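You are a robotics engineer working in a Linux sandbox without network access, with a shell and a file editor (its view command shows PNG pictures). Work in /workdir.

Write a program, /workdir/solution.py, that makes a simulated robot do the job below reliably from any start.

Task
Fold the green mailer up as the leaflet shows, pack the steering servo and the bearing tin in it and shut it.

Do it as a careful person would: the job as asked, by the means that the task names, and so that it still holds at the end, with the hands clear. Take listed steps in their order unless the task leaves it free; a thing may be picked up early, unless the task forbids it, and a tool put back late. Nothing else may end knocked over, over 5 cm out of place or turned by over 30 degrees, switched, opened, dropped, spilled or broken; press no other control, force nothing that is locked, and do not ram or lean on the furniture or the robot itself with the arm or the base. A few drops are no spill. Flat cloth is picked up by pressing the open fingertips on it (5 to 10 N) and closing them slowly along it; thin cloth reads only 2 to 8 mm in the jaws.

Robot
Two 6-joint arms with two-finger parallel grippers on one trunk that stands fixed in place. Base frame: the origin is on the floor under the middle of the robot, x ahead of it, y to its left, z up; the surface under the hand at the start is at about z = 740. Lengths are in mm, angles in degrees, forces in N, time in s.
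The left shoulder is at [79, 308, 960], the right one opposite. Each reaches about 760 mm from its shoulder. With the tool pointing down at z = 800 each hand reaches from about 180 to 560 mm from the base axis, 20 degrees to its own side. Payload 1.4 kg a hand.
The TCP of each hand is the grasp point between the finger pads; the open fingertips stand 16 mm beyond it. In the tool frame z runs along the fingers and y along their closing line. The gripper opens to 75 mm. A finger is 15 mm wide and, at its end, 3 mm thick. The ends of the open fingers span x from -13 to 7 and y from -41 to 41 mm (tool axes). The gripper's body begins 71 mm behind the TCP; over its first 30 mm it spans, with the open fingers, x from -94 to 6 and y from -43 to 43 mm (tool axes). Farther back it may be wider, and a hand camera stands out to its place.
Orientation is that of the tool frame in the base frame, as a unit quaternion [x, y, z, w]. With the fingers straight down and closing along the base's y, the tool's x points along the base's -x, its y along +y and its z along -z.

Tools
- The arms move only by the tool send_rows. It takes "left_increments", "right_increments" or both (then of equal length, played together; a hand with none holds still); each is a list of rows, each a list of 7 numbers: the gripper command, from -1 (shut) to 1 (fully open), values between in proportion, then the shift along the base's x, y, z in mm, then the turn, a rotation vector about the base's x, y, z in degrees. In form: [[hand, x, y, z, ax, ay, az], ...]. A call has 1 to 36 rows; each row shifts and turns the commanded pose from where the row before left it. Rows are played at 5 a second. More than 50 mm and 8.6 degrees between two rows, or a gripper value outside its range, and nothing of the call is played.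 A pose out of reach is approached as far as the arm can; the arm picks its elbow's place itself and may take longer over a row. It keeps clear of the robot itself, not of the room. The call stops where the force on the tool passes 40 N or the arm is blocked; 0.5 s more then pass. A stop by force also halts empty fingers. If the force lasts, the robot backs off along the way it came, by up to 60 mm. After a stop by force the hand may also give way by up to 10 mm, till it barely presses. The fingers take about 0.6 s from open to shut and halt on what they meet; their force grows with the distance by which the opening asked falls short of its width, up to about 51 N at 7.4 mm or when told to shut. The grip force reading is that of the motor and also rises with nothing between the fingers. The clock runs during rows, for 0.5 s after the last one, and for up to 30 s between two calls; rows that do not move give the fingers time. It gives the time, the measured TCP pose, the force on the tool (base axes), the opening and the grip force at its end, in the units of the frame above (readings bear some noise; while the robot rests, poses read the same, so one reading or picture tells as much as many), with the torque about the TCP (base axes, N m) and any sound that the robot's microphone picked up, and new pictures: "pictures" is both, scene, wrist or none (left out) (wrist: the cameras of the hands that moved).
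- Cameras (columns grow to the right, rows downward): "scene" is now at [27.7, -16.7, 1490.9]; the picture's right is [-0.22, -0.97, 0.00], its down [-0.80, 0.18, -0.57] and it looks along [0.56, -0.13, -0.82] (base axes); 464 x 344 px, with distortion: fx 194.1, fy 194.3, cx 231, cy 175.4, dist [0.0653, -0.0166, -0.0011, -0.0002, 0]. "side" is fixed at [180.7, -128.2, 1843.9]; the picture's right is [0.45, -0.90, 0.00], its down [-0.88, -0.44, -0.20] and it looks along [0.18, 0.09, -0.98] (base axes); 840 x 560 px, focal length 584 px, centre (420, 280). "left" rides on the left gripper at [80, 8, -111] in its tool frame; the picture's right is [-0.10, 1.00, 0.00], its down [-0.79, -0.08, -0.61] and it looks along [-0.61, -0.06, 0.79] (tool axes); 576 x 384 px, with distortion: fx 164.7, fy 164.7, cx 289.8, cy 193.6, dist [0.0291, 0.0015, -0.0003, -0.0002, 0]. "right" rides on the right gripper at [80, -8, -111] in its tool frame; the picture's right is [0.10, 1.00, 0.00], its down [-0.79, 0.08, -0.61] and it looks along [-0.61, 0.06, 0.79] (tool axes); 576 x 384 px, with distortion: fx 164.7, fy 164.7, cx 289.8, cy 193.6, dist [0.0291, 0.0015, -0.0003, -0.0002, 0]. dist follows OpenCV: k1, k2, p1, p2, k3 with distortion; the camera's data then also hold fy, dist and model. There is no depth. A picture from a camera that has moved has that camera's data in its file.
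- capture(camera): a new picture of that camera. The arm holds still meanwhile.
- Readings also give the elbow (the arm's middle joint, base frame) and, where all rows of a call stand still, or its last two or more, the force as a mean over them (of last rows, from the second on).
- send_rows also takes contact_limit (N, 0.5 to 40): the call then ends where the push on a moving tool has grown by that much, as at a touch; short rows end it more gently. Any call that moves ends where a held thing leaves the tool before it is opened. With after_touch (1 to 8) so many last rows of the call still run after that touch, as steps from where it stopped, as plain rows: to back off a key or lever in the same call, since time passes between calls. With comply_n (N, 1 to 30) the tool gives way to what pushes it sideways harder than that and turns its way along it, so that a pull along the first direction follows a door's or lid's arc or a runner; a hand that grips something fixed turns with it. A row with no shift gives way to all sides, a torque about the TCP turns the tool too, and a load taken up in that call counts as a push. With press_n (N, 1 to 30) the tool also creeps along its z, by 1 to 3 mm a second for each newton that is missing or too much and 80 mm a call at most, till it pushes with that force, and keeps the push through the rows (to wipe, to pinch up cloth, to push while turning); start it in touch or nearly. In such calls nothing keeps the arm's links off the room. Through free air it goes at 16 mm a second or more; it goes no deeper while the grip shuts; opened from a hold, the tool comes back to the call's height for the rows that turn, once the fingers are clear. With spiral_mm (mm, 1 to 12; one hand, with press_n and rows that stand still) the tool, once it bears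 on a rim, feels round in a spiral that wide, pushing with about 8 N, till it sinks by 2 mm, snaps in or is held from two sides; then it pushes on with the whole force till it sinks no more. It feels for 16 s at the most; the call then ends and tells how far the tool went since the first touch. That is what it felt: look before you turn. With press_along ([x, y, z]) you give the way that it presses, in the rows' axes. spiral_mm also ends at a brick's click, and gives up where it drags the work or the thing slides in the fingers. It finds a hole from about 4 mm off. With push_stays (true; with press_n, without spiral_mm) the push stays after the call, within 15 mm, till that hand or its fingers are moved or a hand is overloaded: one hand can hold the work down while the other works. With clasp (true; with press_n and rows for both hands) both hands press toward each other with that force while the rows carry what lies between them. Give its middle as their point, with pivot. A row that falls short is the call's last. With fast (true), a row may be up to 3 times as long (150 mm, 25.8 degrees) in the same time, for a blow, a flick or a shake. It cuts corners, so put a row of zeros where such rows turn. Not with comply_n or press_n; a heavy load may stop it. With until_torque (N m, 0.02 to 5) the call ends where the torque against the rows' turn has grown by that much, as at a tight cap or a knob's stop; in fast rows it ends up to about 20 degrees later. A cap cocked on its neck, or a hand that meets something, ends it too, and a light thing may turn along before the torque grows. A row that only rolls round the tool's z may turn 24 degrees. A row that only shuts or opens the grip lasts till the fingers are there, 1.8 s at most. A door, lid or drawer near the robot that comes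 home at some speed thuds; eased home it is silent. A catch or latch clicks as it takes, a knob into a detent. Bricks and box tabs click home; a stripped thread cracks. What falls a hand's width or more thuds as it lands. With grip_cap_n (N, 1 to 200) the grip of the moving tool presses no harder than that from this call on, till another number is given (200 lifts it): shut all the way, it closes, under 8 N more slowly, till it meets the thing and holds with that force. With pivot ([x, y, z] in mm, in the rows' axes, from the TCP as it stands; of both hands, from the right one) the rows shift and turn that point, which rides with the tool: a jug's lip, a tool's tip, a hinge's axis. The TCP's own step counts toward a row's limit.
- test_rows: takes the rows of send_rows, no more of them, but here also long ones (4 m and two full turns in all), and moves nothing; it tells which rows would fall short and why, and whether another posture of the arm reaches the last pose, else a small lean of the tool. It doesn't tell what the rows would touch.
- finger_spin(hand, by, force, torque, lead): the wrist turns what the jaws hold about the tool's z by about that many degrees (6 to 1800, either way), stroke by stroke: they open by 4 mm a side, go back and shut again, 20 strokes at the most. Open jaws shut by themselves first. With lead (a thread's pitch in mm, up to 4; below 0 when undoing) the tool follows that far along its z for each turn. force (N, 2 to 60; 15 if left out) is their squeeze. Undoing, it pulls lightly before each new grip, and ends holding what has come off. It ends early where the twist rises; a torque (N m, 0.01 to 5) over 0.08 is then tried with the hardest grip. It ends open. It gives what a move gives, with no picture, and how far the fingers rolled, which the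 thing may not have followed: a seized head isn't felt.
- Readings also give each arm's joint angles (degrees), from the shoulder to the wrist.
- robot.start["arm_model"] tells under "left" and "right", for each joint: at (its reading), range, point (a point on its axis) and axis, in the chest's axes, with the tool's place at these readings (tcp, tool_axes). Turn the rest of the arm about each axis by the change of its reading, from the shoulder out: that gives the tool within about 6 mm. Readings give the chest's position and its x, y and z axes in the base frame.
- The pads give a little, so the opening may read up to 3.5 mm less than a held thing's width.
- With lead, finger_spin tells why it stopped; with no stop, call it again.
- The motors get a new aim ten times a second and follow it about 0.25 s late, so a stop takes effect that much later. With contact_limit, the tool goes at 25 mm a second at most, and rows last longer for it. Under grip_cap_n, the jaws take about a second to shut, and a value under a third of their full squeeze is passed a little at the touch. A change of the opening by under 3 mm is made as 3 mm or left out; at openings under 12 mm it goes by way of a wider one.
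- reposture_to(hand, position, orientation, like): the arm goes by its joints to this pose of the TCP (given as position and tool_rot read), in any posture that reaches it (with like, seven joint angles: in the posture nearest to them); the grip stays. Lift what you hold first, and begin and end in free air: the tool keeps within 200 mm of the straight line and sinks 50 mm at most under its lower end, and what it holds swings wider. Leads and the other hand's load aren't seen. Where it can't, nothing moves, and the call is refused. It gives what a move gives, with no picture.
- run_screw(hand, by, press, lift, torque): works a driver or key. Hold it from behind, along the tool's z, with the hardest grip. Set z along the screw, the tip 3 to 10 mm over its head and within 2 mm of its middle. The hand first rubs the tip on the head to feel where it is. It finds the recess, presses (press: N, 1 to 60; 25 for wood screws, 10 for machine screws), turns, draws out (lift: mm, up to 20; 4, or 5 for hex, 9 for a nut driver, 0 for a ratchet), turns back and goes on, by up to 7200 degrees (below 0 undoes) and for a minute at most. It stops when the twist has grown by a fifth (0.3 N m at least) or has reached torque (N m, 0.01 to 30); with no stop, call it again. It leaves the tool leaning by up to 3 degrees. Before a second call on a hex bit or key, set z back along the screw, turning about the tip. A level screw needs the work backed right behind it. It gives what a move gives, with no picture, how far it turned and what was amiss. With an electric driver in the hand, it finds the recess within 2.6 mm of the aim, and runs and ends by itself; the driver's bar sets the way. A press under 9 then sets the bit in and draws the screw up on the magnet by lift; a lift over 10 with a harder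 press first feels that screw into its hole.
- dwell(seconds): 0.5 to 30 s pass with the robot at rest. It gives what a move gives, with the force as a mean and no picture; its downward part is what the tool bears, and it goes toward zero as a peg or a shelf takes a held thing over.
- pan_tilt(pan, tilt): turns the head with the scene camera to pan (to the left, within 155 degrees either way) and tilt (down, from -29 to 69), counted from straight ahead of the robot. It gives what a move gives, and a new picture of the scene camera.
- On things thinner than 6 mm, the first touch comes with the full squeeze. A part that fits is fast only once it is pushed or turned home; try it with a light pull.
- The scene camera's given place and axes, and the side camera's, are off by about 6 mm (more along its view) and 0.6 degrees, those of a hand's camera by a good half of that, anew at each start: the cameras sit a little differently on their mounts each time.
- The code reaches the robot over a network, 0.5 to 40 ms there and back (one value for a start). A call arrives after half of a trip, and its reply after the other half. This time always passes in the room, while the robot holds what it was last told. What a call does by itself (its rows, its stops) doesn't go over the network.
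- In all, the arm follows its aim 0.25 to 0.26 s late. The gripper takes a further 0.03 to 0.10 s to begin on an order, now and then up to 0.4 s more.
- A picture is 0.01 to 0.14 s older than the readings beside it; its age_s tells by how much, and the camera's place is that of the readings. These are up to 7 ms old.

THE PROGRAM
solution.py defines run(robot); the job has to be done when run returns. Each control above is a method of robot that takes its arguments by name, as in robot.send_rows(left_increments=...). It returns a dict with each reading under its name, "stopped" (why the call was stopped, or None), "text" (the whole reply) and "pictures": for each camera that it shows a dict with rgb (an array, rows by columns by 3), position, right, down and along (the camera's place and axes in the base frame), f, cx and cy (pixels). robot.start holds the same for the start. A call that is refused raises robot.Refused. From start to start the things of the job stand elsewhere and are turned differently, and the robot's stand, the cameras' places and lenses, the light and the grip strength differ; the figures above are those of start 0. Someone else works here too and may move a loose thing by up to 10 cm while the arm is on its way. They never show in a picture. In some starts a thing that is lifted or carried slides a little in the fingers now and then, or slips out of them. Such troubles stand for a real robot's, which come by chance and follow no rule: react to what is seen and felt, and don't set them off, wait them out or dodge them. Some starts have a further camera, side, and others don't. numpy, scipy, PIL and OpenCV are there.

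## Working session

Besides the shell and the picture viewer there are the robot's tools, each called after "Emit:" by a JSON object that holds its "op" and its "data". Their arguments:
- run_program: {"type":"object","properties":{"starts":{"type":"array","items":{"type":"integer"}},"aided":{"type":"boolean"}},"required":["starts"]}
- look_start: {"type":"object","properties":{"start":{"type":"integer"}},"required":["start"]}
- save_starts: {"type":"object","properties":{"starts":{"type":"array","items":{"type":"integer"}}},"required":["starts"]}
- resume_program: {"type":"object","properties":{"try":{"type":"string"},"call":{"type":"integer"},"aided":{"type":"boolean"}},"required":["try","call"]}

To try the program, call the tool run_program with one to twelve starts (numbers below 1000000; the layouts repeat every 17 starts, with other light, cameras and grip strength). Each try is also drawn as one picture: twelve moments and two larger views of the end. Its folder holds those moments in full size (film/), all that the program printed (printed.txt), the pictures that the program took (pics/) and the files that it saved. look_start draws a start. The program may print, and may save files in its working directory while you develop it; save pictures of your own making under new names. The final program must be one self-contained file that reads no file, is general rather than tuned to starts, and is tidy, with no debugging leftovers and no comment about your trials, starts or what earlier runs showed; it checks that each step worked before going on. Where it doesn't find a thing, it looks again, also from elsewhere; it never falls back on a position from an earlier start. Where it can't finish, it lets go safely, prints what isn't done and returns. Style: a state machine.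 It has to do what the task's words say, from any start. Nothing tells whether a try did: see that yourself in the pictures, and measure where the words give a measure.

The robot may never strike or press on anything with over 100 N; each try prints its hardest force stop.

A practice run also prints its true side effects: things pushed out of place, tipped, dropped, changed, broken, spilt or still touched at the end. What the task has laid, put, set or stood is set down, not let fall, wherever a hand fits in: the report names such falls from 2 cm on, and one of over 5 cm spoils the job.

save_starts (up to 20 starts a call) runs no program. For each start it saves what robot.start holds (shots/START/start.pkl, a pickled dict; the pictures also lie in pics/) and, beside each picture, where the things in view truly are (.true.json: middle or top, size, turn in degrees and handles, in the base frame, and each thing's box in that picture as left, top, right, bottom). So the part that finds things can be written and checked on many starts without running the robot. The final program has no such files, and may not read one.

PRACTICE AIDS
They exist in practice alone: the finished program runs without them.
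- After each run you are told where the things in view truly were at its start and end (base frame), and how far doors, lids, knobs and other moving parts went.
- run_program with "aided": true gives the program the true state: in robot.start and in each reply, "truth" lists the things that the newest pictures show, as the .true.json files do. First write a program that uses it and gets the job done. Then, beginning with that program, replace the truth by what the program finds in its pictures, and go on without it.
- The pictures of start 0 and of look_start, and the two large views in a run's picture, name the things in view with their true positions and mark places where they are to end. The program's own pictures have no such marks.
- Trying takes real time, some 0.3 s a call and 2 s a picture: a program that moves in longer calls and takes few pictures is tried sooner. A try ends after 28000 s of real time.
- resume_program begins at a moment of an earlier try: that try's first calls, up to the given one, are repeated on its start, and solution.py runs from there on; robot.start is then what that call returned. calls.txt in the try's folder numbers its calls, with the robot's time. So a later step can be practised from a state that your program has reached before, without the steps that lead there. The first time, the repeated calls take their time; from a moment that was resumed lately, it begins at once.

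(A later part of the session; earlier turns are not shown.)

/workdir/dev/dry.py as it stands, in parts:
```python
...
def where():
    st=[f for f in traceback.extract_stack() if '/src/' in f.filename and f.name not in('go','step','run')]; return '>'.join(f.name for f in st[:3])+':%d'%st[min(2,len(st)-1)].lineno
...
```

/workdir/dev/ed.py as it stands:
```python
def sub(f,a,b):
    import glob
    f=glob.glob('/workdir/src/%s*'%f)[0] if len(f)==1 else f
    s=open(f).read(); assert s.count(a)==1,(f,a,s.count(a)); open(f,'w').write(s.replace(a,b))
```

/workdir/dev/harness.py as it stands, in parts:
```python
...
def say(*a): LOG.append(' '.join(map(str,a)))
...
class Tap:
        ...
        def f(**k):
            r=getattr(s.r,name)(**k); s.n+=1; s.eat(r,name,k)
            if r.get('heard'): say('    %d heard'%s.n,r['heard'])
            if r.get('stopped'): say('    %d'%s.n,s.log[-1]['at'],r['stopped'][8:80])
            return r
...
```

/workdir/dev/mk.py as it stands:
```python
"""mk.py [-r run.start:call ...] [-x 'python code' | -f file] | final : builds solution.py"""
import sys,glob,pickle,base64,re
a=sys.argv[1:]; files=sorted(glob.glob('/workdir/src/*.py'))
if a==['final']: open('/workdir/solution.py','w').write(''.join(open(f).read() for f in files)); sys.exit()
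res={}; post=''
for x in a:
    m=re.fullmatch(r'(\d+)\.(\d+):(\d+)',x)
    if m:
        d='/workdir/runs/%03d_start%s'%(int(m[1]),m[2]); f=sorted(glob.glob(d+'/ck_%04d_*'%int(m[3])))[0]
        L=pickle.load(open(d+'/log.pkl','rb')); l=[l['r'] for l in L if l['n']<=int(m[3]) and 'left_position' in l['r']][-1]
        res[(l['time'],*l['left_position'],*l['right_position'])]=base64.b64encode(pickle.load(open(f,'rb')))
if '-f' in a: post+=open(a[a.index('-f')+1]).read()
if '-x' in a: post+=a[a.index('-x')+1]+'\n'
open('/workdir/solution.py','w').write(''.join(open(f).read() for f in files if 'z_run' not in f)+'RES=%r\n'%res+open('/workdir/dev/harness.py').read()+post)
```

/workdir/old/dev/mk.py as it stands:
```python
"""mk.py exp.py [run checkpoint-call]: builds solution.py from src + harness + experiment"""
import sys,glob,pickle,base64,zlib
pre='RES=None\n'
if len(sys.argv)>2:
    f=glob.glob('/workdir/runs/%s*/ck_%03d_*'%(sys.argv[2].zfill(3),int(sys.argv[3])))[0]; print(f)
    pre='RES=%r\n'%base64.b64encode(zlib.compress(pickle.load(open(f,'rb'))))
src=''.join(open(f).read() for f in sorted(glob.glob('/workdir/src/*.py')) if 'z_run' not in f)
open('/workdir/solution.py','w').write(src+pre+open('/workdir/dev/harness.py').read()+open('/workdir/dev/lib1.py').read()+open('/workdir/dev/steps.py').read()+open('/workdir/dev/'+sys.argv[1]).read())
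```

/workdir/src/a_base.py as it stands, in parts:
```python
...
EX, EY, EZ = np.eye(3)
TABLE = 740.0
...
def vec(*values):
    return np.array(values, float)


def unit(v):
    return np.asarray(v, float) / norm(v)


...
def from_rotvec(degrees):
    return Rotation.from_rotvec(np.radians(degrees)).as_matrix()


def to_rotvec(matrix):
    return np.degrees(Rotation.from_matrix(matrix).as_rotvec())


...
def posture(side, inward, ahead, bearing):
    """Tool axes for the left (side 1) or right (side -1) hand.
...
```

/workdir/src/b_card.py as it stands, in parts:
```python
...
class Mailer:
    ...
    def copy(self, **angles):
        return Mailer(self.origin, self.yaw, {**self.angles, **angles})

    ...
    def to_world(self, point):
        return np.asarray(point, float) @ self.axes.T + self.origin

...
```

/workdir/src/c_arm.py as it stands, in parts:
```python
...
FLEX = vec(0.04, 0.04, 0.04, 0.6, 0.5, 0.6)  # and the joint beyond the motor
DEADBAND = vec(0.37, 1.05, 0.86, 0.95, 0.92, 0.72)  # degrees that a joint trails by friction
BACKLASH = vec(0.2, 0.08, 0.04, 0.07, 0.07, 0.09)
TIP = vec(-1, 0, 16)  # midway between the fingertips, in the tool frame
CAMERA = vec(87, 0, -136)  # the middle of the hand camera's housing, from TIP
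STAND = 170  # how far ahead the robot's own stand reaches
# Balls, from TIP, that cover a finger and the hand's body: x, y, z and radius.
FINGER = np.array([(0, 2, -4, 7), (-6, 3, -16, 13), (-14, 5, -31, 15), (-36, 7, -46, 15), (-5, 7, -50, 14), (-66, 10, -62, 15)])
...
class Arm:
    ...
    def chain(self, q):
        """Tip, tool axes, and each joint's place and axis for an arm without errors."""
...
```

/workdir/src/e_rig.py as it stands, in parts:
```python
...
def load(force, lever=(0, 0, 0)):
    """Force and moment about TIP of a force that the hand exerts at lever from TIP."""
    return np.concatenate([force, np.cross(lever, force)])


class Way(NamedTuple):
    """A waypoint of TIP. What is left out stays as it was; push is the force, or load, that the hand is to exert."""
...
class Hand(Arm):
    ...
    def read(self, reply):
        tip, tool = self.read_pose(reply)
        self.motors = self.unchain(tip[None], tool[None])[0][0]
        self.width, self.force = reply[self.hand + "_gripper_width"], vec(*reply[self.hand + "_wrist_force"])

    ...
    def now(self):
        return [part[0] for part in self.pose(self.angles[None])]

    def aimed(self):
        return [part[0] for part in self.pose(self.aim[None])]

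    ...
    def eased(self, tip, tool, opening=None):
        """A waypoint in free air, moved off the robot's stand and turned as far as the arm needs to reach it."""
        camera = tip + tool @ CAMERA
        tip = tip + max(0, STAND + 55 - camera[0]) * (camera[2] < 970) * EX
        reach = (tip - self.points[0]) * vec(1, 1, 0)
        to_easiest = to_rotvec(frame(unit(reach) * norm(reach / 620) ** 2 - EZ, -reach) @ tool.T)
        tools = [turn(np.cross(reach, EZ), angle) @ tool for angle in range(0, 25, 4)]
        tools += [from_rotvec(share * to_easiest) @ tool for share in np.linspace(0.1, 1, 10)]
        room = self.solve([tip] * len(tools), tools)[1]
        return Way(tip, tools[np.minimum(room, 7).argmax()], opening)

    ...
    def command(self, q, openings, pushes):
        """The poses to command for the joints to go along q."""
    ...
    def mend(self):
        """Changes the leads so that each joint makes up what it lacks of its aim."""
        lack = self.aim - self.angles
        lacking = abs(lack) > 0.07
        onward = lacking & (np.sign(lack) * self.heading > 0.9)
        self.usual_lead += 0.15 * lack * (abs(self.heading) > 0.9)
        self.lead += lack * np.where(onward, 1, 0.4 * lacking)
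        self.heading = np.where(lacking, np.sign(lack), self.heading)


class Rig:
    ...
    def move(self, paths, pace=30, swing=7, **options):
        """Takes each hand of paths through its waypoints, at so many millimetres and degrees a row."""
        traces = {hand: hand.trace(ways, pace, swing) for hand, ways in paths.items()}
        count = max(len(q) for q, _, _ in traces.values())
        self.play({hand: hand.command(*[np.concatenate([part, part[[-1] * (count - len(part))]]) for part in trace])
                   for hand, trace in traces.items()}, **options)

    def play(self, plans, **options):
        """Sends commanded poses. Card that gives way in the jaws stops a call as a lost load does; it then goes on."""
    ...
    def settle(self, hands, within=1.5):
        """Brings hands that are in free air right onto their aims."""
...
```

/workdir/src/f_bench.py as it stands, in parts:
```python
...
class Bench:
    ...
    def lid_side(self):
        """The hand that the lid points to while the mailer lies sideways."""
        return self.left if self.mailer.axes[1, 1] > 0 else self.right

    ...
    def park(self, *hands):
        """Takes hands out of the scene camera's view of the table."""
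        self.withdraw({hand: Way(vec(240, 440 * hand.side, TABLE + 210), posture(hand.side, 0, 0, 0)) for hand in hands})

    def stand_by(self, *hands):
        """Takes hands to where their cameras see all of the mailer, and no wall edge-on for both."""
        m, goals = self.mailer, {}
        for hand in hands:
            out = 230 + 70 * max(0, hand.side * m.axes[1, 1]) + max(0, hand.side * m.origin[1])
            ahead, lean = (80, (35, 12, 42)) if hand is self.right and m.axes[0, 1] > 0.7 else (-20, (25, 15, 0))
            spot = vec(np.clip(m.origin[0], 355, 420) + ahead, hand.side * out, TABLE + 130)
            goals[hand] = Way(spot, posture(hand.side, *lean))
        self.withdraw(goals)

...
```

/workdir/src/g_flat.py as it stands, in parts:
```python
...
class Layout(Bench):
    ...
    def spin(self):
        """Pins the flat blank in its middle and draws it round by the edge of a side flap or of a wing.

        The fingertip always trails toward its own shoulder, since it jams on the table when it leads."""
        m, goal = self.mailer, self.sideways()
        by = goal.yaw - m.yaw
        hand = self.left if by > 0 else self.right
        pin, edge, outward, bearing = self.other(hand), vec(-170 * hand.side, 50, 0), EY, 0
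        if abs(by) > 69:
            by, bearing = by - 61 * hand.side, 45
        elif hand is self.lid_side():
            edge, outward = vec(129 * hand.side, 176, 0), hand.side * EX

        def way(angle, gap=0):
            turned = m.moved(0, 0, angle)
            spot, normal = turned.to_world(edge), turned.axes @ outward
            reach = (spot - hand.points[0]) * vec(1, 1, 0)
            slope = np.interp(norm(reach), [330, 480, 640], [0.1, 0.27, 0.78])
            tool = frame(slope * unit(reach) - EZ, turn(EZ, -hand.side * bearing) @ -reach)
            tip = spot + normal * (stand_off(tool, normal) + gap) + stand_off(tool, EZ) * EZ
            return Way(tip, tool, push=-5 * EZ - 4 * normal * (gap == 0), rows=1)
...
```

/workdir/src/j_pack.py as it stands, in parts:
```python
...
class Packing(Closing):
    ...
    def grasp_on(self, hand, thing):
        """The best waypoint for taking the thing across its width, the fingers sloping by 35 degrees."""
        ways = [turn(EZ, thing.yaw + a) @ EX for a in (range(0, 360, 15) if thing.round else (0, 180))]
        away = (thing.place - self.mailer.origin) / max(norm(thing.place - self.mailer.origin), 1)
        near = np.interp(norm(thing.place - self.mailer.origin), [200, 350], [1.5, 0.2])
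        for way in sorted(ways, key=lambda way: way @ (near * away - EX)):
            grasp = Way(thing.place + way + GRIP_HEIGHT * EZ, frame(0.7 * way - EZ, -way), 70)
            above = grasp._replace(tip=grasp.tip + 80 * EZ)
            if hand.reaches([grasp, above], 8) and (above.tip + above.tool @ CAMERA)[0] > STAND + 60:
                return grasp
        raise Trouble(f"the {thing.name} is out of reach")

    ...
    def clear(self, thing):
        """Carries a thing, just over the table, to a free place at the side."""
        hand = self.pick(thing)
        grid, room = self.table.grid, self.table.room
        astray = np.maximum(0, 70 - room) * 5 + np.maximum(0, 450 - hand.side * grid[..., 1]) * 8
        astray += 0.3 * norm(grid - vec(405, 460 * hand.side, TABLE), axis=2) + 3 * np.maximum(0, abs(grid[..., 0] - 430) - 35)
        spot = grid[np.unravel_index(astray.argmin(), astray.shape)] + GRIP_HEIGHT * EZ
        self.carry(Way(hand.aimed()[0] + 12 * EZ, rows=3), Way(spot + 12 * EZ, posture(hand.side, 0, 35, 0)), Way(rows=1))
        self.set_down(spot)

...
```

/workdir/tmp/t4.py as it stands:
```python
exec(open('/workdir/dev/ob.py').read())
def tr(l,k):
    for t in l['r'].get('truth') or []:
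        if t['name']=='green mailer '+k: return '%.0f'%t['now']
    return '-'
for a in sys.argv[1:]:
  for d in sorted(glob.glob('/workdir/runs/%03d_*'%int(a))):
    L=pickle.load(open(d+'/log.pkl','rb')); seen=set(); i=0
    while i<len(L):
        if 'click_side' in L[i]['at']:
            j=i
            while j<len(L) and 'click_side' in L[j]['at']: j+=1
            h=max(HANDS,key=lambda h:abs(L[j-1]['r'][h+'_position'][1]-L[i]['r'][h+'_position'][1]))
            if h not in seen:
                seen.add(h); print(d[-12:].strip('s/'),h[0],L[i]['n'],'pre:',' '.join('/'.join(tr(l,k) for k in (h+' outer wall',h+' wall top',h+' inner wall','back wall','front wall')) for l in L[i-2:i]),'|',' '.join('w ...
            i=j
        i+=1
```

```bash
cd /workdir && export OMP_NUM_THREADS=1 && cp -r src old/src_067 && python3 - <<'E'
exec(open('/workdir/dev/ed.py').read())
sub('c','''STAND = 170  # how far ahead the robot's own stand reaches
''','''WRIST = vec(-43, 0, -256)
STAND = 170  # how far ahead the robot's own stand reaches
SIDE = 500  # how far to its side a hand goes of its own accord; the table may end at a wall
''')
sub('e','''        """A waypoint in free air, moved off the robot's stand and turned as far as the arm needs to reach it."""
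        camera = tip + tool @ CAMERA
        tip = tip + max(0, STAND + 55 - camera[0]) * (camera[2] < 970) * EX
''','''        """A waypoint in free air, moved off the stand and the wall, and turned as far as the arm needs to reach it."""
        camera, wrist = tip + tool @ CAMERA, tip + tool @ WRIST
        tip = tip + max(0, STAND + 55 - camera[0]) * (camera[2] < 970) * EX
        tip = tip - max(0, max(self.side * camera[1], self.side * wrist[1]) + 40 - SIDE) * self.side * EY
''')
sub('f','''goals[hand] = Way(spot, posture(hand.side, *lean))''','''goals[hand] = hand.eased(spot, posture(hand.side, *lean))''')
sub('j','''[200, 350], [1.5, 0.2])''','''[200, 350], [1.5, 0])''')
sub('j','''np.maximum(0, 450 - hand.side''','''np.maximum(0, 435 - hand.side''')
sub('j','''vec(405, 460 * hand.side, TABLE)''','''vec(405, 435 * hand.side, TABLE)''')
sub('g','''        if abs(by) > 69:
            by, bearing = by - 61 * hand.side, 45
        elif hand is self.lid_side():
            edge, outward = vec(129 * hand.side, 176, 0), hand.side * EX
''','''        wing = vec(129 * hand.side, 176, 0)
        if hand is self.lid_side() and norm((m.to_world(wing) - hand.points[0])[:2]) < 600:
            edge, outward = wing, hand.side * EX
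        elif hand is self.lid_side():
            by, bearing = hand.side * max(abs(by) - 52, 12), 45
''')
E
time python3 dev/dry.py "range(17)" crack_front 2>&1 | cut -c1-260
cat > tmp/x_settle.py <<'E'
def experiment(job):
    rig=job.rig; job.park(*job.hands); out=[]
    rng=np.random.default_rng(1)
    posts=[(20,15,70),(35,10,30),(40,0,0),(12,0,90),(0,35,0),(50,6,-5),(28,-10,-78),(53,0,90)]
    def ramp(hands,rows):
        plans={}
        for h in hands:
            (tip,tool,op),(t0,r0,_)=h.command(h.aim[None],[h.opening],h.push[None])[0],h.sent
            plans[h]=[(t0+s*(tip-t0),from_rotvec(s*to_rotvec(tool@r0.T))@r0,op) for s in np.minimum(np.arange(1,rows+2)/rows,1)]
        rig.play(plans)
    for i,p in enumerate(posts):
      d=rng.uniform(-30,30,3)
      for var in 'ABCD':
        ways={h:h.eased(vec(400,230*h.side,TABLE+70)+d,posture(h.side,*p),0) for h in job.hands}
        rig.move({h:[Way(w.tip+vec(-30,20,60),w.tool,0),Way(w.tip-25*w.tool[:,2]),Way(w.tip,rows=4),Way(rows=2)] for h,w in ways.items()})
        for k in range(4):
            for h in job.hands: out.append((i,var,k,h.hand,h.now()[0]-h.aimed()[0],h.aim-h.angles,h.heading.copy()))
            if k==3: break
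            if var=='D':
                for h in job.hands:
                    lack=h.aim-h.angles; h.lead+=lack; keep=h.usual_lead; h.usual_lead=h.lead.copy(); h.keep=keep
                rig.move({h:[Way(w.tip-12*w.tool[:,2],rows=2),Way(w.tip,rows=3),Way(rows=2)] for h,w in ways.items()})
                for h in job.hands: h.usual_lead=h.keep
                continue
            for h in job.hands:
                keep=h.usual_lead.copy(); h.mend(); h.usual_lead=keep
            ramp(job.hands,dict(A=1,B=5,C=10)[var])
    pickle.dump(out,open('settle.pkl','wb')); say('ok')
E
python3 dev/mk.py -f tmp/x_settle.py
```

```text
0 learn clear clear slide spin spin crack_front
1 learn clear slide spin spin crack_front
2 learn clear clear slide spin spin crack_front
3 learn clear clear slide spin spin crack_front
4 learn clear clear slide spin crack_front
5 learn clear clear slide spin slide crack_front
6 learn clear clear slide spin spin crack_front
7 learn clear slide spin crack_front
8 learn clear slide spin spin crack_front
9 learn clear clear slide spin spin crack_front
10 learn clear slide spin spin spin crack_front
11 learn clear clear slide spin spin crack_front
12 learn clear clear slide spin spin spin crack_front
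13 learn clear clear slide spin slide spin crack_front
14 learn clear clear spin slide crack_front
15 learn clear slide spin spin crack_front
16 learn clear clear slide spin slide crack_front
  spin:109 pair 31@0/33#5; R.leaflet 9@5/24#16
  spin:111 pair 35@0/3#12
  spin>stand_by>withdraw:83 pair 40@0/22#12
  park>withdraw:83 L.J4 3@0/15#2; R.J4 2@0/13#8
  spin>descend:128 pair 34@1/7#5; R.leaflet 9@5/7#16
  spin:108 pair 25@11/16#5; L.leaflet 10@5/16#13; R.leaflet 8@5/16#16
  inspect>stand_by>withdraw:83 L.body 22@13/22#5
{'clear': (474, 380)}
   route spin>stand_by>withdraw ['0R 13>13', '0R 15>15', '1L 13>13', '1L 15>15', '2R 12>12', '2R 15>15', '3L 13>13', '3L 15>15', '4R 15>15', '5R 15>15', '6L 13>13', '6L 15>15', '7L 15>15', '8R 12>12', '8R 15>15', '9L 13>13', '9L 15>15', '10L 13>13', '10L 14>14
   route spin>approach ['5R 13>21(0, 35)']
real	2m42.688s
user	2m31.090s
sys	0m0.361s
```

```bash
cd /workdir && python3 - <<'E'
exec(open('/workdir/dev/ed.py').read())
sub('g','max(abs(by) - 52, 12)','max(abs(by) - 55, 20)')
E
python3 dev/mk.py -f tmp/x_settle.py
```

```text
(no output)
```

Emit:
{"op": "run_program", "data": {"starts": [8,11], "aided": true}}

```text
start 8: the program ran to its end; ended at 290 s after 129 calls; force stops 0; side effects: none; picture: runs/068_start8/film.png
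truly, at the start (base frame, mm): green mailer middle [407.0, -181.0, 741.0], turned -108.0 degrees; steering servo middle [484.0, 186.0, 750.0], turned -83.0 degrees; green mailer inside top [410.0, -183.0, 743.0], turned -108.0 degrees; bearing tin middle [458.0, -413.0, 748.0], turned -96.0 degrees; green mailer right front ear middle [295.0, -263.0, 741.0], turned to -0.0 degrees (shut 90.0, open 0.0); green mailer right outer wall middle [370.0, -296.0, 741.0], turned to -0.0 degrees (shut 90.0, open 0.0); green mailer right wall top middle [360.0, -328.0, 741.0], turned to 0.0 degrees (shut 90.0, open 0.0); green mailer front wall middle [327.0, -156.0, 741.0], turned to 0.0 degrees (shut 90.0, open 0.0); green mailer right inner wall middle [351.0, -358.0, 741.0], turned to 0.0 degrees (shut 90.0, open 0.0); green mailer right back ear middle [451.0, -312.0, 741.0], turned to 0.0 degrees (shut 90.0, open 0.0); green mailer back wall middle [486.0, -206.0, 741.0], turned to -0.0 degrees (shut 90.0, open 0.0); green mailer left front ear middle [362.0, -51.0, 741.0], turned to -0.0 degrees (shut 90.0, open 0.0); green mailer left outer wall middle [443.0, -66.0, 741.0], turned to -0.0 degrees (shut 90.0, open 0.0); green mailer right lid wing middle [534.0, -328.0, 741.0], turned to 0.0 degrees (shut 90.0, open 0.0); green mailer lid middle [564.0, -231.0, 741.0], turned to -0.0 degrees (shut 90.0, open 0.0); green mailer left back ear middle [518.0, -100.0, 741.0], turned to 0.0 degrees (shut 90.0, open 0.0)
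truly, at the end (base frame, mm): green mailer middle [407.0, -181.0, 741.0], turned -108.0 degrees; steering servo middle [484.0, 186.0, 750.0], turned -83.0 degrees; green mailer inside top [410.0, -183.0, 743.0], turned -108.0 degrees; bearing tin middle [458.0, -413.0, 748.0], turned -96.0 degrees; green mailer right outer wall middle [370.0, -296.0, 741.0], turned to -0.0 degrees (shut 90.0, open 0.0); green mailer right back ear middle [451.0, -312.0, 741.0], turned to 0.0 degrees (shut 90.0, open 0.0); green mailer right wall top middle [360.0, -328.0, 741.0], turned to 0.0 degrees (shut 90.0, open 0.0); green mailer back wall middle [486.0, -206.0, 741.0], turned to -0.0 degrees (shut 90.0, open 0.0); green mailer right front ear middle [295.0, -263.0, 741.0], turned to -0.0 degrees (shut 90.0, open 0.0); green mailer front wall middle [327.0, -156.0, 741.0], turned to 0.0 degrees (shut 90.0, open 0.0); green mailer right inner wall middle [351.0, -358.0, 741.0], turned to 0.0 degrees (shut 90.0, open 0.0); green mailer right lid wing middle [534.0, -328.0, 741.0], turned to 0.0 degrees (shut 90.0, open 0.0); green mailer lid middle [564.0, -231.0, 741.0], turned to -0.0 degrees (shut 90.0, open 0.0); green mailer left outer wall middle [443.0, -66.0, 741.0], turned to -0.0 degrees (shut 90.0, open 0.0); green mailer left back ear middle [518.0, -100.0, 741.0], turned to 0.0 degrees (shut 90.0, open 0.0); green mailer left front ear middle [362.0, -51.0, 741.0], turned to -0.0 degrees (shut 90.0, open 0.0)
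truly, parts that move: green mailer right front ear turns from 90 (shut) to 0 (open) degrees: -0 at the start, -0 to -0 on the way, -0 at the end; green mailer right outer wall turns from 90 (shut) to 0 (open) degrees: -0 at the start, -0 to -0 on the way, -0 at the end; green mailer right wall top turns from 90 (shut) to 0 (open) degrees: 0 at the start, 0 to 0 on the way, 0 at the end; green mailer front wall turns from 90 (shut) to 0 (open) degrees: 0 at the start, 0 to 0 on the way, 0 at the end; green mailer right inner wall turns from 90 (shut) to 0 (open) degrees: 0 at the start, 0 to 0 on the way, 0 at the end; green mailer right back ear turns from 90 (shut) to 0 (open) degrees: 0 at the start, 0 to 0 on the way, 0 at the end; green mailer back wall turns from 90 (shut) to 0 (open) degrees: -0 at the start, -0 to -0 on the way, -0 at the end; green mailer left front ear turns from 90 (shut) to 0 (open) degrees: -0 at the start, -0 to -0 on the way, -0 at the end
ok

start 11: the program ran to its end; ended at 290 s after 129 calls; force stops 0; side effects: none; picture: runs/068_start11/film.png
truly, at the start (base frame, mm): green mailer middle [440.0, 125.0, 741.0], turned -70.0 degrees; steering servo middle [480.0, 342.0, 750.0], turned -82.0 degrees; green mailer inside top [443.0, 126.0, 743.0], turned -70.0 degrees; bearing tin middle [436.0, -275.0, 748.0], turned -84.0 degrees; green mailer left inner wall middle [377.0, 300.0, 741.0], turned to 0.0 degrees (shut 90.0, open 0.0); green mailer left wall top middle [388.0, 269.0, 741.0], turned to 0.0 degrees (shut 90.0, open 0.0); green mailer left front ear middle [325.0, 202.0, 741.0], turned to -0.0 degrees (shut 90.0, open 0.0); green mailer left outer wall middle [399.0, 238.0, 741.0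], turned to -0.0 degrees (shut 90.0, open 0.0); green mailer left back ear middle [479.0, 257.0, 741.0], turned to 0.0 degrees (shut 90.0, open 0.0)
truly, at the end (base frame, mm): green mailer middle [440.0, 125.0, 741.0], turned -70.0 degrees; steering servo middle [480.0, 342.0, 750.0], turned -82.0 degrees; green mailer inside top [443.0, 126.0, 743.0], turned -70.0 degrees; bearing tin middle [436.0, -275.0, 748.0], turned -84.0 degrees; green mailer left outer wall middle [399.0, 238.0, 741.0], turned to -0.0 degrees (shut 90.0, open 0.0); green mailer left wall top middle [388.0, 269.0, 741.0], turned to 0.0 degrees (shut 90.0, open 0.0); green mailer left inner wall middle [377.0, 300.0, 741.0], turned to 0.0 degrees (shut 90.0, open 0.0); green mailer left front ear middle [325.0, 202.0, 741.0], turned to -0.0 degrees (shut 90.0, open 0.0); green mailer left back ear middle [479.0, 257.0, 741.0], turned to 0.0 degrees (shut 90.0, open 0.0); green mailer front wall middle [361.0, 97.0, 741.0], turned to 0.0 degrees (shut 90.0, open 0.0); green mailer back wall middle [518.0, 153.0, 741.0], turned to -0.0 degrees (shut 90.0, open 0.0); green mailer left lid wing middle [562.0, 276.0, 741.0], turned to 0.0 degrees (shut 90.0, open 0.0); green mailer lid middle [595.0, 181.0, 741.0], turned to -0.0 degrees (shut 90.0, open 0.0); green mailer right inner wall middle [502.0, -50.0, 741.0], turned to 0.0 degrees (shut 90.0, open 0.0); green mailer right front ear middle [400.0, -8.0, 741.0], turned to -0.0 degrees (shut 90.0, open 0.0); green mailer right outer wall middle [480.0, 11.0, 741.0], turned to -0.0 degrees (shut 90.0, open 0.0)
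truly, parts that move: green mailer left inner wall turns from 90 (shut) to 0 (open) degrees: 0 at the start, 0 to 0 on the way, 0 at the end; green mailer left wall top turns from 90 (shut) to 0 (open) degrees: 0 at the start, 0 to 0 on the way, 0 at the end; green mailer left front ear turns from 90 (shut) to 0 (open) degrees: -0 at the start, -0 to -0 on the way, -0 at the end; green mailer left outer wall turns from 90 (shut) to 0 (open) degrees: -0 at the start, -0 to -0 on the way, -0 at the end; green mailer left back ear turns from 90 (shut) to 0 (open) degrees: 0 at the start, 0 to 0 on the way, 0 at the end; green mailer left lid wing turns from 90 (shut) to 0 (open) degrees: 0 at the start, 0 to 0 on the way, 0 at the end; green mailer front wall turns from 90 (shut) to 0 (open) degrees: 0 at the start, 0 to 0 on the way, 0 at the end; green mailer back wall turns from 90 (shut) to 0 (open) degrees: -0 at the start, -0 to -0 on the way, -0 at the end
ok
```

```bash
cd /workdir && cat > tmp/s2.py <<'E'
import pickle,glob,sys,numpy as np
np.set_printoptions(precision=2,suppress=True,linewidth=170)
o=sum([pickle.load(open(f,'rb')) for f in glob.glob('/workdir/runs/%03d_*/settle.pkl'%int(sys.argv[1]))],[])
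for v in sorted({x[1] for x in o}):
    for k in range(4):
        s=[x for x in o if x[1]==v and x[2]==k]
        if not s: continue
        e=np.array([np.linalg.norm(x[4]) for x in s]); l=np.array([x[5] for x in s]); h=np.array([x[6] for x in s])
        print(v,k,np.percentile(e,[10,50,90,100]).round(1),'rms',np.sqrt((l**2).mean(0)),'along',(l*h).mean(0))
E
python3 tmp/s2.py 68
```

```text
A 0 [1.9 3.7 5.4 6.5] rms [0.28 0.33 0.66 0.64 0.31 0.34] along [ 0.09 -0.06 -0.35 -0.47 -0.08 -0.08]
A 1 [1.7 3.4 5.4 7.2] rms [0.14 0.29 0.46 0.4  0.26 0.28] along [-0.03  0.1   0.11 -0.2  -0.14 -0.19]
A 2 [1.3 2.5 4.  4.8] rms [0.1  0.19 0.39 0.47 0.25 0.36] along [-0.02  0.05 -0.19 -0.31 -0.14 -0.22]
A 3 [1.  2.3 4.1 5.3] rms [0.14 0.16 0.28 0.46 0.25 0.27] along [-0.02 -0.03 -0.08 -0.37 -0.18 -0.18]
B 0 [1.1 2.8 4.7 7. ] rms [0.26 0.32 0.67 0.66 0.27 0.35] along [ 0.13  0.02 -0.41 -0.45 -0.08 -0.03]
B 1 [1.8 3.7 5.1 7. ] rms [0.18 0.26 0.41 0.49 0.28 0.3 ] along [-0.05  0.01  0.14 -0.35 -0.19 -0.23]
B 2 [1.3 2.7 3.7 4.3] rms [0.13 0.25 0.32 0.53 0.31 0.34] along [ 0.01 -0.02 -0.24 -0.4  -0.16 -0.25]
B 3 [0.9 1.9 3.4 5.4] rms [0.1  0.22 0.28 0.45 0.22 0.35] along [-0.05 -0.05 -0.12 -0.35 -0.14 -0.27]
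C 0 [1.4 3.5 5.  6. ] rms [0.26 0.42 0.71 0.68 0.23 0.36] along [ 0.11  0.05 -0.4  -0.5  -0.05 -0.05]
C 1 [2.4 3.4 5.4 8.1] rms [0.19 0.3  0.34 0.53 0.26 0.39] along [-0.06 -0.01  0.07 -0.39 -0.19 -0.29]
C 2 [1.4 2.6 4.6 5.2] rms [0.13 0.28 0.34 0.53 0.31 0.34] along [-0.02 -0.02 -0.17 -0.42 -0.23 -0.27]
C 3 [1.1 2.6 4.5 6.1] rms [0.13 0.21 0.36 0.48 0.25 0.36] along [-0.05  0.01 -0.19 -0.41 -0.17 -0.26]
D 0 [1.9 3.  5.5 6.1] rms [0.29 0.46 0.63 0.56 0.27 0.48] along [ 0.08 -0.07 -0.33 -0.39 -0.09 -0.03]
D 1 [0.9 1.5 3.3 5.9] rms [0.2  0.33 0.38 0.38 0.22 0.3 ] along [ 0.01 -0.04 -0.1  -0.04 -0.11  0.03]
D 2 [0.9 1.7 3.  5.8] rms [0.15 0.22 0.25 0.35 0.15 0.28] along [-0.03 -0.03 -0.04 -0.12 -0.08 -0.08]
D 3 [0.8 1.5 2.4 4.2] rms [0.14 0.19 0.31 0.4  0.13 0.23] along [ 0.01 -0.06  0.09  0.09 -0.03  0.05]
```

```bash
cd /workdir && cat > tmp/s3.py <<'E'
import pickle,numpy as np
np.set_printoptions(precision=2,suppress=True,linewidth=170)
S=pickle.load(open('/workdir/tmp/seqs.pkl','rb'))
for j in range(6):
    R=[]
    for s in S:
        q=s[4]
        for a,b in zip(q,q[1:]):
            R.append((a[2][j],b[2][j],b[3][j]-a[3][j],b[4][j]-a[4][j],a[3][j]-a[4][j],b[3][j]-b[4][j],a[1][j],b[1][j]))
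    R=np.array(R); h0,h1,dc,dm,l0,l1,k0,k1=R.T
    rev=h0*h1<-.8; on=(h0*h1>.8)&(abs(dc)>.07); st=(h0*h1>.8)&(abs(dc)<.07)
    W=((dc-dm)*h1)[rev]
    print('J%d'%(j+1),'rev n',rev.sum(),'W %.2f sd %.2f'%(W.mean(),W.std()),'overshoot %.2f'%(-k1*h1)[rev].mean(),' on n',on.sum(),'loss %.2f sd %.2f'%(((dc-dm)*h1)[on].mean(),((dc-dm)*h1)[on].std()),' still n',st.sum(),'creep %.2f sd %.2f'%((dm*h1)[st].mean(),(dm*h1)[st].std()))
    print('    lead+ %.2f sd %.2f  lead- %.2f sd %.2f'%(l1[rev&(h1>0)].mean(),l1[rev&(h1>0)].std(),l1[rev&(h1<0)].mean(),l1[rev&(h1<0)].std()),' first: + %.2f sd %.2f - %.2f sd %.2f'%tuple(f(np.array([s[4][0][3][j]-s[4][0][4][j] for s in S if s[4][0][2][j]*g>.9])) for g in (1,-1) for f in (np.mean,np.std)))
E
python3 tmp/s3.py
```

```text
J1 rev n 206 W 0.60 sd 0.21 overshoot 0.01  on n 110 loss -0.04 sd 0.14  still n 146 creep 0.05 sd 0.07
    lead+ 0.38 sd 0.17  lead- -0.42 sd 0.18  first: + 0.23 sd 0.25 - -0.27 sd 0.22
J2 rev n 148 W 2.04 sd 0.25 overshoot -0.14  on n 242 loss 0.04 sd 0.23  still n 86 creep 0.06 sd 0.13
    lead+ 0.95 sd 0.46  lead- -1.17 sd 0.39  first: + 1.05 sd 0.36 - -1.22 sd 0.46
J3 rev n 270 W 1.30 sd 0.40 overshoot 0.13  on n 135 loss -0.14 sd 0.31  still n 59 creep 0.13 sd 0.28
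    lead+ 0.59 sd 0.44  lead- -0.93 sd 0.56  first: + 0.56 sd 0.51 - -0.82 sd 0.52
J4 rev n 256 W 1.46 sd 0.35 overshoot 0.06  on n 114 loss -0.17 sd 0.36  still n 40 creep 0.29 sd 0.23
    lead+ 0.95 sd 0.54  lead- -0.91 sd 0.38  first: + 0.72 sd 0.37 - -0.80 sd 0.50
J5 rev n 303 W 1.50 sd 0.28 overshoot 0.12  on n 61 loss -0.09 sd 0.19  still n 91 creep 0.14 sd 0.15
    lead+ 0.82 sd 0.25  lead- -0.90 sd 0.30  first: + 0.58 sd 0.30 - -0.72 sd 0.36
J6 rev n 323 W 1.11 sd 0.25 overshoot 0.15  on n 73 loss -0.15 sd 0.24  still n 73 creep 0.19 sd 0.14
    lead+ 0.57 sd 0.23  lead- -0.66 sd 0.33  first: + 0.50 sd 0.44 - -0.67 sd 0.29
```

```bash
cd /workdir && cat > tmp/x_settle.py <<'E'
def experiment(job):
    rig=job.rig; job.park(*job.hands); out=[]
    rng=np.random.default_rng(1); OLD=DEADBAND.copy()
    posts=[(20,15,70),(35,10,30),(40,0,0),(12,0,90),(0,35,0),(50,6,-5),(28,-10,-78),(53,0,90)]
    def err(h): return h.now()[0]-h.aimed()[0]
    for i,p in enumerate(posts):
      d=rng.uniform(-30,30,3)
      for var in 'AEFHI':
        DEADBAND[:]=OLD if var=='A' else vec(.28,1.05,.68,.74,.70,.56)
        for h in job.hands: h.usual_lead=np.zeros(6)
        ways={h:h.eased(vec(400,230*h.side,TABLE+70)+d,posture(h.side,*p),0) for h in job.hands}
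        rig.move({h:[Way(w.tip+vec(-30,20,60),w.tool,0),Way(w.tip-25*w.tool[:,2]),Way(w.tip,rows=4),Way(rows=2)] for h,w in ways.items()})
        def note(k):
            for h in job.hands: out.append((i,var,k,h.hand,err(h),h.aim-h.angles,h.heading.copy()))
        note(0)
        if var in 'HI':
            for h in job.hands: h.lead+=h.aim-h.angles; h.usual_lead=h.lead.copy()
            if var=='I':
                rig.move({h:[Way(w.tip-12*w.tool[:,2],rows=2),Way(w.tip,rows=3),Way(rows=2)] for h,w in ways.items()})
                for h in job.hands: h.lead+=.5*(h.aim-h.angles); h.usual_lead=h.lead.copy()
        else:
          for k in range(3):
            off=[h for h in job.hands if norm(err(h))>1.5]
            if not off: break
            for h in off:
                lack=h.aim-h.angles
                if var=='A': h.mend(); continue
                if var=='E': step=lack*(abs(lack)>vec(.12,.18,.22,.25,.25,.5))
                else:
                    tip,_,pl,ax=h.chain(h.aim[None]); J=np.radians(np.cross(ax[0],tip-pl[0])); e=-err(h); noise=(norm(J,axis=1)*vec(.17,.23,.33,.35,.25,.25))**2; best=(1e9,)
                    for mask in np.ndindex(*[2]*6):
                        st=lack*mask; best=min(best,(norm(e-st@J)**2+noise@mask+1e9*(sum(mask)==0),mask))
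                    step=lack*best[1]
                new=np.where(step!=0,np.sign(step),h.heading)
                h.lead+=step*np.where(new*h.heading>.9,1,.6); h.heading=new
            rig.move({h:[Way(rows=2)] for h in off})
        note(1)
        rig.move({h:[Way(w.tip+10*unit(w.tool[:,2]-EZ),rows=3),Way(rows=1)] for h,w in ways.items()})
        note(2)
    pickle.dump(out,open('settle.pkl','wb')); say('ok')
E
python3 dev/mk.py -f tmp/x_settle.py
```

```text
(no output)
```

Emit:
{"op": "run_program", "data": {"starts": [8,13], "aided": true}}

```text
start 8: the program ran to its end; ended at 254 s after 141 calls; force stops 0; side effects: none; picture: runs/069_start8/film.png
truly, at the start (base frame, mm): green mailer middle [407.0, -181.0, 741.0], turned -108.0 degrees; steering servo middle [484.0, 186.0, 750.0], turned -83.0 degrees; green mailer inside top [410.0, -183.0, 743.0], turned -108.0 degrees; bearing tin middle [458.0, -413.0, 748.0], turned -96.0 degrees; green mailer right front ear middle [295.0, -263.0, 741.0], turned to -0.0 degrees (shut 90.0, open 0.0); green mailer right outer wall middle [370.0, -296.0, 741.0], turned to -0.0 degrees (shut 90.0, open 0.0); green mailer right wall top middle [360.0, -328.0, 741.0], turned to 0.0 degrees (shut 90.0, open 0.0); green mailer front wall middle [327.0, -156.0, 741.0], turned to 0.0 degrees (shut 90.0, open 0.0); green mailer right inner wall middle [351.0, -358.0, 741.0], turned to 0.0 degrees (shut 90.0, open 0.0); green mailer right back ear middle [451.0, -312.0, 741.0], turned to 0.0 degrees (shut 90.0, open 0.0); green mailer back wall middle [486.0, -206.0, 741.0], turned to -0.0 degrees (shut 90.0, open 0.0); green mailer left front ear middle [362.0, -51.0, 741.0], turned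 to -0.0 degrees (shut 90.0, open 0.0); green mailer left outer wall middle [443.0, -66.0, 741.0], turned to -0.0 degrees (shut 90.0, open 0.0); green mailer right lid wing middle [534.0, -328.0, 741.0], turned to 0.0 degrees (shut 90.0, open 0.0); green mailer lid middle [564.0, -231.0, 741.0], turned to -0.0 degrees (shut 90.0, open 0.0); green mailer left back ear middle [518.0, -100.0, 741.0], turned to 0.0 degrees (shut 90.0, open 0.0)
truly, at the end (base frame, mm): green mailer middle [407.0, -181.0, 741.0], turned -108.0 degrees; steering servo middle [484.0, 186.0, 750.0], turned -83.0 degrees; green mailer inside top [410.0, -183.0, 743.0], turned -108.0 degrees; bearing tin middle [458.0, -413.0, 748.0], turned -96.0 degrees; green mailer right outer wall middle [370.0, -296.0, 741.0], turned to -0.0 degrees (shut 90.0, open 0.0); green mailer right back ear middle [451.0, -312.0, 741.0], turned to 0.0 degrees (shut 90.0, open 0.0); green mailer right wall top middle [360.0, -328.0, 741.0], turned to 0.0 degrees (shut 90.0, open 0.0); green mailer back wall middle [486.0, -206.0, 741.0], turned to -0.0 degrees (shut 90.0, open 0.0); green mailer right front ear middle [295.0, -263.0, 741.0], turned to -0.0 degrees (shut 90.0, open 0.0); green mailer front wall middle [327.0, -156.0, 741.0], turned to 0.0 degrees (shut 90.0, open 0.0); green mailer right inner wall middle [351.0, -358.0, 741.0], turned to 0.0 degrees (shut 90.0, open 0.0); green mailer right lid wing middle [534.0, -328.0, 741.0], turned to 0.0 degrees (shut 90.0, open 0.0); green mailer lid middle [564.0, -231.0, 741.0], turned to -0.0 degrees (shut 90.0, open 0.0); green mailer left outer wall middle [443.0, -66.0, 741.0], turned to -0.0 degrees (shut 90.0, open 0.0); green mailer left back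 ear middle [518.0, -100.0, 741.0], turned to 0.0 degrees (shut 90.0, open 0.0); green mailer left front ear middle [362.0, -51.0, 741.0], turned to -0.0 degrees (shut 90.0, open 0.0)
truly, parts that move: green mailer right front ear turns from 90 (shut) to 0 (open) degrees: -0 at the start, -0 to -0 on the way, -0 at the end; green mailer right outer wall turns from 90 (shut) to 0 (open) degrees: -0 at the start, -0 to -0 on the way, -0 at the end; green mailer right wall top turns from 90 (shut) to 0 (open) degrees: 0 at the start, 0 to 0 on the way, 0 at the end; green mailer front wall turns from 90 (shut) to 0 (open) degrees: 0 at the start, 0 to 0 on the way, 0 at the end; green mailer right inner wall turns from 90 (shut) to 0 (open) degrees: 0 at the start, 0 to 0 on the way, 0 at the end; green mailer right back ear turns from 90 (shut) to 0 (open) degrees: 0 at the start, 0 to 0 on the way, 0 at the end; green mailer back wall turns from 90 (shut) to 0 (open) degrees: -0 at the start, -0 to -0 on the way, -0 at the end; green mailer left front ear turns from 90 (shut) to 0 (open) degrees: -0 at the start, -0 to -0 on the way, -0 at the end
ok

start 13: the program ran to its end; ended at 257 s after 145 calls; force stops 0; side effects: none; picture: runs/069_start13/film.png
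truly, at the start (base frame, mm): green mailer middle [279.0, 63.0, 741.0], turned -78.0 degrees; steering servo middle [380.0, 336.0, 750.0], turned -76.0 degrees; green mailer inside top [283.0, 64.0, 743.0], turned -78.0 degrees; bearing tin middle [379.0, -312.0, 748.0], turned -120.0 degrees; green mailer right wall top middle [310.0, -87.0, 741.0], turned to 0.0 degrees (shut 90.0, open 0.0); green mailer right inner wall middle [317.0, -118.0, 741.0], turned to 0.0 degrees (shut 90.0, open 0.0); green mailer right outer wall middle [304.0, -55.0, 741.0], turned to -0.0 degrees (shut 90.0, open 0.0); green mailer right back ear middle [382.0, -29.0, 741.0], turned to 0.0 degrees (shut 90.0, open 0.0); green mailer right front ear middle [221.0, -62.0, 741.0], turned to -0.0 degrees (shut 90.0, open 0.0); green mailer left outer wall middle [254.0, 181.0, 741.0], turned to -0.0 degrees (shut 90.0, open 0.0); green mailer left back ear middle [336.0, 189.0, 741.0], turned to 0.0 degrees (shut 90.0, open 0.0); green mailer left wall top middle [247.0, 213.0, 741.0], turned to 0.0 degrees (shut 90.0, open 0.0); green mailer back wall middle [361.0, 81.0, 741.0], turned to -0.0 degrees (shut 90.0, open 0.0); green mailer left inner wall middle [241.0, 245.0, 741.0], turned to 0.0 degrees (shut 90.0, open 0.0); green mailer left front ear middle [176.0, 155.0, 741.0], turned to -0.0 degrees (shut 90.0, open 0.0); green mailer right lid wing middle [462.0, -2.0, 741.0], turned to 0.0 degrees (shut 90.0, open 0.0)
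truly, at the end (base frame, mm): green mailer middle [279.0, 63.0, 741.0], turned -78.0 degrees; steering servo middle [380.0, 336.0, 750.0], turned -76.0 degrees; green mailer inside top [283.0, 64.0, 743.0], turned -78.0 degrees; bearing tin middle [379.0, -312.0, 748.0], turned -120.0 degrees; green mailer left lid wing middle [421.0, 196.0, 741.0], turned to 0.0 degrees (shut 90.0, open 0.0); green mailer left back ear middle [336.0, 189.0, 741.0], turned to 0.0 degrees (shut 90.0, open 0.0); green mailer right inner wall middle [317.0, -118.0, 741.0], turned to 0.0 degrees (shut 90.0, open 0.0); green mailer left wall top middle [247.0, 213.0, 741.0], turned to 0.0 degrees (shut 90.0, open 0.0); green mailer left outer wall middle [254.0, 181.0, 741.0], turned to -0.0 degrees (shut 90.0, open 0.0); green mailer left inner wall middle [241.0, 245.0, 741.0], turned to 0.0 degrees (shut 90.0, open 0.0); green mailer lid middle [441.0, 97.0, 741.0], turned to -0.0 degrees (shut 90.0, open 0.0); green mailer back wall middle [361.0, 81.0, 741.0], turned to -0.0 degrees (shut 90.0, open 0.0); green mailer right wall top middle [310.0, -87.0, 741.0], turned to 0.0 degrees (shut 90.0, open 0.0); green mailer tuck flap middle [517.0, 113.0, 741.0], turned to -0.0 degrees (shut 90.0, open 0.0); green mailer right outer wall middle [304.0, -55.0, 741.0], turned to -0.0 degrees (shut 90.0, open 0.0); green mailer right back ear middle [382.0, -29.0, 741.0], turned to 0.0 degrees (shut 90.0, open 0.0)
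truly, parts that move: green mailer right wall top turns from 90 (shut) to 0 (open) degrees: 0 at the start, 0 to 0 on the way, 0 at the end; green mailer right inner wall turns from 90 (shut) to 0 (open) degrees: 0 at the start, 0 to 0 on the way, 0 at the end; green mailer right outer wall turns from 90 (shut) to 0 (open) degrees: -0 at the start, -0 to -0 on the way, -0 at the end; green mailer right back ear turns from 90 (shut) to 0 (open) degrees: 0 at the start, 0 to 0 on the way, 0 at the end; green mailer right front ear turns from 90 (shut) to 0 (open) degrees: -0 at the start, -0 to -0 on the way, -0 at the end; green mailer left outer wall turns from 90 (shut) to 0 (open) degrees: -0 at the start, -0 to -0 on the way, -0 at the end; green mailer left back ear turns from 90 (shut) to 0 (open) degrees: 0 at the start, 0 to 0 on the way, 0 at the end; green mailer left wall top turns from 90 (shut) to 0 (open) degrees: 0 at the start, 0 to 0 on the way, 0 at the end
ok
```

```bash
cd /workdir && python3 tmp/s2.py 69
```

```text
A 0 [1.2 2.3 3.9 4.9] rms [0.18 0.27 0.4  0.54 0.32 0.31] along [ 0.04 -0.05 -0.22 -0.42 -0.07 -0.22]
A 1 [0.8 1.5 3.3 4.4] rms [0.13 0.22 0.35 0.38 0.22 0.32] along [-0.02  0.03 -0.21 -0.22 -0.06 -0.21]
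A 2 [0.9 1.5 3.6 6.9] rms [0.16 0.24 0.39 0.49 0.3  0.29] along [ 0.02  0.02 -0.22 -0.36 -0.14 -0.16]
E 0 [1.  2.1 5.6 6.7] rms [0.2  0.29 0.37 0.42 0.19 0.24] along [ 0.13 -0.1  -0.01 -0.27  0.06 -0.04]
E 1 [0.8 1.3 2.  3. ] rms [0.14 0.19 0.2  0.29 0.15 0.24] along [ 0.04  0.03 -0.08 -0.13  0.01 -0.15]
E 2 [0.8 1.5 3.6 5.5] rms [0.14 0.21 0.23 0.3  0.16 0.24] along [ 0.05  0.09  0.   -0.17  0.01 -0.06]
F 0 [1.  2.2 4.9 6.3] rms [0.23 0.33 0.34 0.32 0.16 0.24] along [ 0.15 -0.09 -0.01 -0.18  0.06 -0.01]
F 1 [0.6 1.2 2.7 3.4] rms [0.15 0.2  0.33 0.43 0.14 0.23] along [ 0.04  0.02 -0.17 -0.33 -0.03 -0.13]
F 2 [0.7 1.5 2.8 4.5] rms [0.15 0.25 0.26 0.35 0.15 0.25] along [ 0.05  0.04 -0.07 -0.15 -0.   -0.03]
H 0 [1.2 2.4 5.1 7.1] rms [0.22 0.31 0.32 0.45 0.16 0.27] along [ 0.14 -0.08 -0.11 -0.27  0.02 -0.08]
H 1 [1.2 2.4 5.1 7.1] rms [0.22 0.31 0.32 0.45 0.16 0.27] along [ 0.14 -0.08 -0.11 -0.27  0.02 -0.08]
H 2 [0.7 1.3 2.2 4.4] rms [0.14 0.18 0.25 0.35 0.12 0.26] along [-0.03  0.05 -0.01  0.03 -0.03 -0.11]
I 0 [1.  2.2 5.2 6.1] rms [0.22 0.27 0.42 0.48 0.18 0.26] along [ 0.12 -0.04 -0.07 -0.32 -0.01 -0.05]
I 1 [0.6 1.4 2.5 5.5] rms [0.15 0.24 0.33 0.4  0.13 0.26] along [-0.01 -0.1   0.02  0.08 -0.04  0.03]
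I 2 [0.7 1.5 3.3 5. ] rms [0.11 0.21 0.26 0.33 0.13 0.2 ] along [ 0.    0.01  0.01 -0.01 -0.02 -0.05]
```

```bash
cd /workdir && export OMP_NUM_THREADS=1 && python3 - <<'E'
exec(open('/workdir/dev/ed.py').read())
sub('c','DEADBAND = vec(0.37, 1.05, 0.86, 0.95, 0.92, 0.72)  # degrees that a joint trails by friction\n','DEADBAND = vec(0.33, 1.05, 0.7, 0.7, 0.74, 0.58)  # degrees that a joint trails by friction\nJITTER = vec(0.12, 0.18, 0.22, 0.25, 0.25, 0.5)  # misses too small to mend\n')
sub('e','''        lacking = abs(lack) > 0.07
        onward = lacking & (np.sign(lack) * self.heading > 0.9)
        self.usual_lead += 0.15 * lack * (abs(self.heading) > 0.9)
        self.lead += lack * np.where(onward, 1, 0.4 * lacking)
        self.heading = np.where(lacking, np.sign(lack), self.heading)
''','''        lacking = abs(lack) > JITTER
        self.usual_lead += 0.15 * lack * (abs(self.heading) > 0.9)
        self.lead += lack * np.where(np.sign(lack) * self.heading > 0.9, 1, 0.7) * lacking
        self.heading = np.where(lacking, np.sign(lack), self.heading)
''')
E
python3 tmp/t4.py 61 62 65 66 67; diff <(sed -n '/def click_side/,/^$/p' old/src_062/h_fold.py) <(sed -n '/def click_side/,/^$/p' src/h_fold.py); sed -n '/def click_side/,$p' old/src_062/h_fold.py
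```

```text
062_start0 r 356 pre: 90/87/27/83/85 90/91/56/84/84 | w8,69/112/84 w9,80/100/85**
062_start0 l 393 pre: 90/99/14/-/88 90/99/47/-/88 | w8,72/108/- w9,80/100/-**
062_start3 r 340 pre: 90/88/24/84/84 90/92/52/84/84 | w8,70/110/84 w9,73/107/84 w9,82/99/87**
062_start3 l 382 pre: 90/99/14/-/88 90/99/48/-/88 | w8,69/111/- w9,74/107/- w9,81/99/-**
062_start5 r 344 pre: 90/88/24/84/85 90/92/53/84/85 | w8,69/112/85 w9,80/100/87**
062_start5 l 384 pre: 90/99/14/-/88 90/99/48/88/88 | w8,71/109/- w9,80/100/-**
065_start1 r 343 pre: 90/86/27/83/85 90/91/55/84/85 | w8,68/112/84 w9,75/106/84 w9,81/99/88**
065_start1 l 379 pre: 90/99/11/-/88 90/99/54/-/88 | w9,70/109/- w10,70/109/- w10,70/109/- w10,70/109/- w10,70/109/- w10,70/109/-
065_start10 r 318 pre: 90/87/26/83/85 90/92/54/84/85 | w8,69/111/84 w9,77/104/84 w9,81/100/87**
065_start10 l 358 pre: 88/98/13/88/88 89/98/48/88/88 | w8,71/109/87 w9,78/103/87 w10,82/99/88**
065_start14 r 330 pre: 90/72/43/82/84 90/84/65/83/84 | w8,68/112/83 w9,69/111/83 w10,78/102/83 w10,78/102/83 w10,79/102/83 w10,79/102/83
065_start16 r 366 pre: 90/90/22/84/85 90/94/49/85/85 | w8,69/111/85 w8,69/111/85 w8,69/111/85 w8,69/111/85 w8,69/111/85 w8,69/111/85
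065_start4 r 342 pre: 90/84/30/83/85 90/90/57/84/85 | w9,68/112/84 w9,68/112/84 w9,68/112/84 w9,68/112/84 w9,68/112/84 w9,68/112/84
065_start6 r 379 pre: 90/78/35/82/85 90/88/58/84/85 | w8,68/112/84 w9,79/101/84 w10,80/100/88**
065_start6 l 414 pre: 88/99/14/-/87 89/98/48/-/87 | w8,72/109/- w9,78/102/- w10,81/100/-**
065_start7 r 285 pre: 90/89/23/84/85 90/93/51/84/85 | w8,70/110/85 w9,80/100/85**
065_start7 l 322 pre: 89/98/15/-/88 89/98/48/-/88 | w8,70/110/- w9,80/100/-**
    def click_side(self, hand):
        """Squeezes the double wall, then slides down it with an ever lighter grip till its tabs click."""
        m, tool = self.mailer, self.lean(hand, 0, 30, 0)

        def astride(width, height, opening, push=0):
            return Way(m.to_world([-hand.side * (92.2 - width / 2), -8, height]), tool, opening, -push * EZ, rows=2)

        self.rig.heard = ""
        self.go(hand, astride(28, 22, 28), astride(20, 18, 20), astride(10, 18, 0), Way(rows=7), grip_cap_n=FULL_GRIP)
        for lower, grip in enumerate((10, 6, 4, 2.5, 1.5)):
            if self.rig.heard.count("click") >= 2:
                break
            self.go(hand, astride(10, 17 - lower, 0, grip), Way(rows=3), grip_cap_n=grip)
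        if "click" in self.rig.heard:
            self.locked.add(hand)
        self.go(hand, astride(10, 22, 0), astride(10, 24, 35), Way(rows=2))
        clear = hand.aimed()[0] + 62 * EZ - 15 * m.axes[:, 1]
        self.go(hand, Way(clear), Way(clear + 110 * self.outward(hand) + 18 * EZ, self.lean(hand, 15, 15, 0)), grip_cap_n=FULL_GRIP)

Traceback (most recent call last):
  File "/workdir/tmp/t4.py", line 13, in <module>
    h=max(HANDS,key=lambda h:abs(L[j-1]['r'][h+'_position'][1]-L[i]['r'][h+'_position'][1]))
  File "/workdir/tmp/t4.py", line 13, in <lambda>
    h=max(HANDS,key=lambda h:abs(L[j-1]['r'][h+'_position'][1]-L[i]['r'][h+'_position'][1]))
                                 ~~~~~~~~~~~^^^^^^^^^^^^^^^
KeyError: 'left_position'
```

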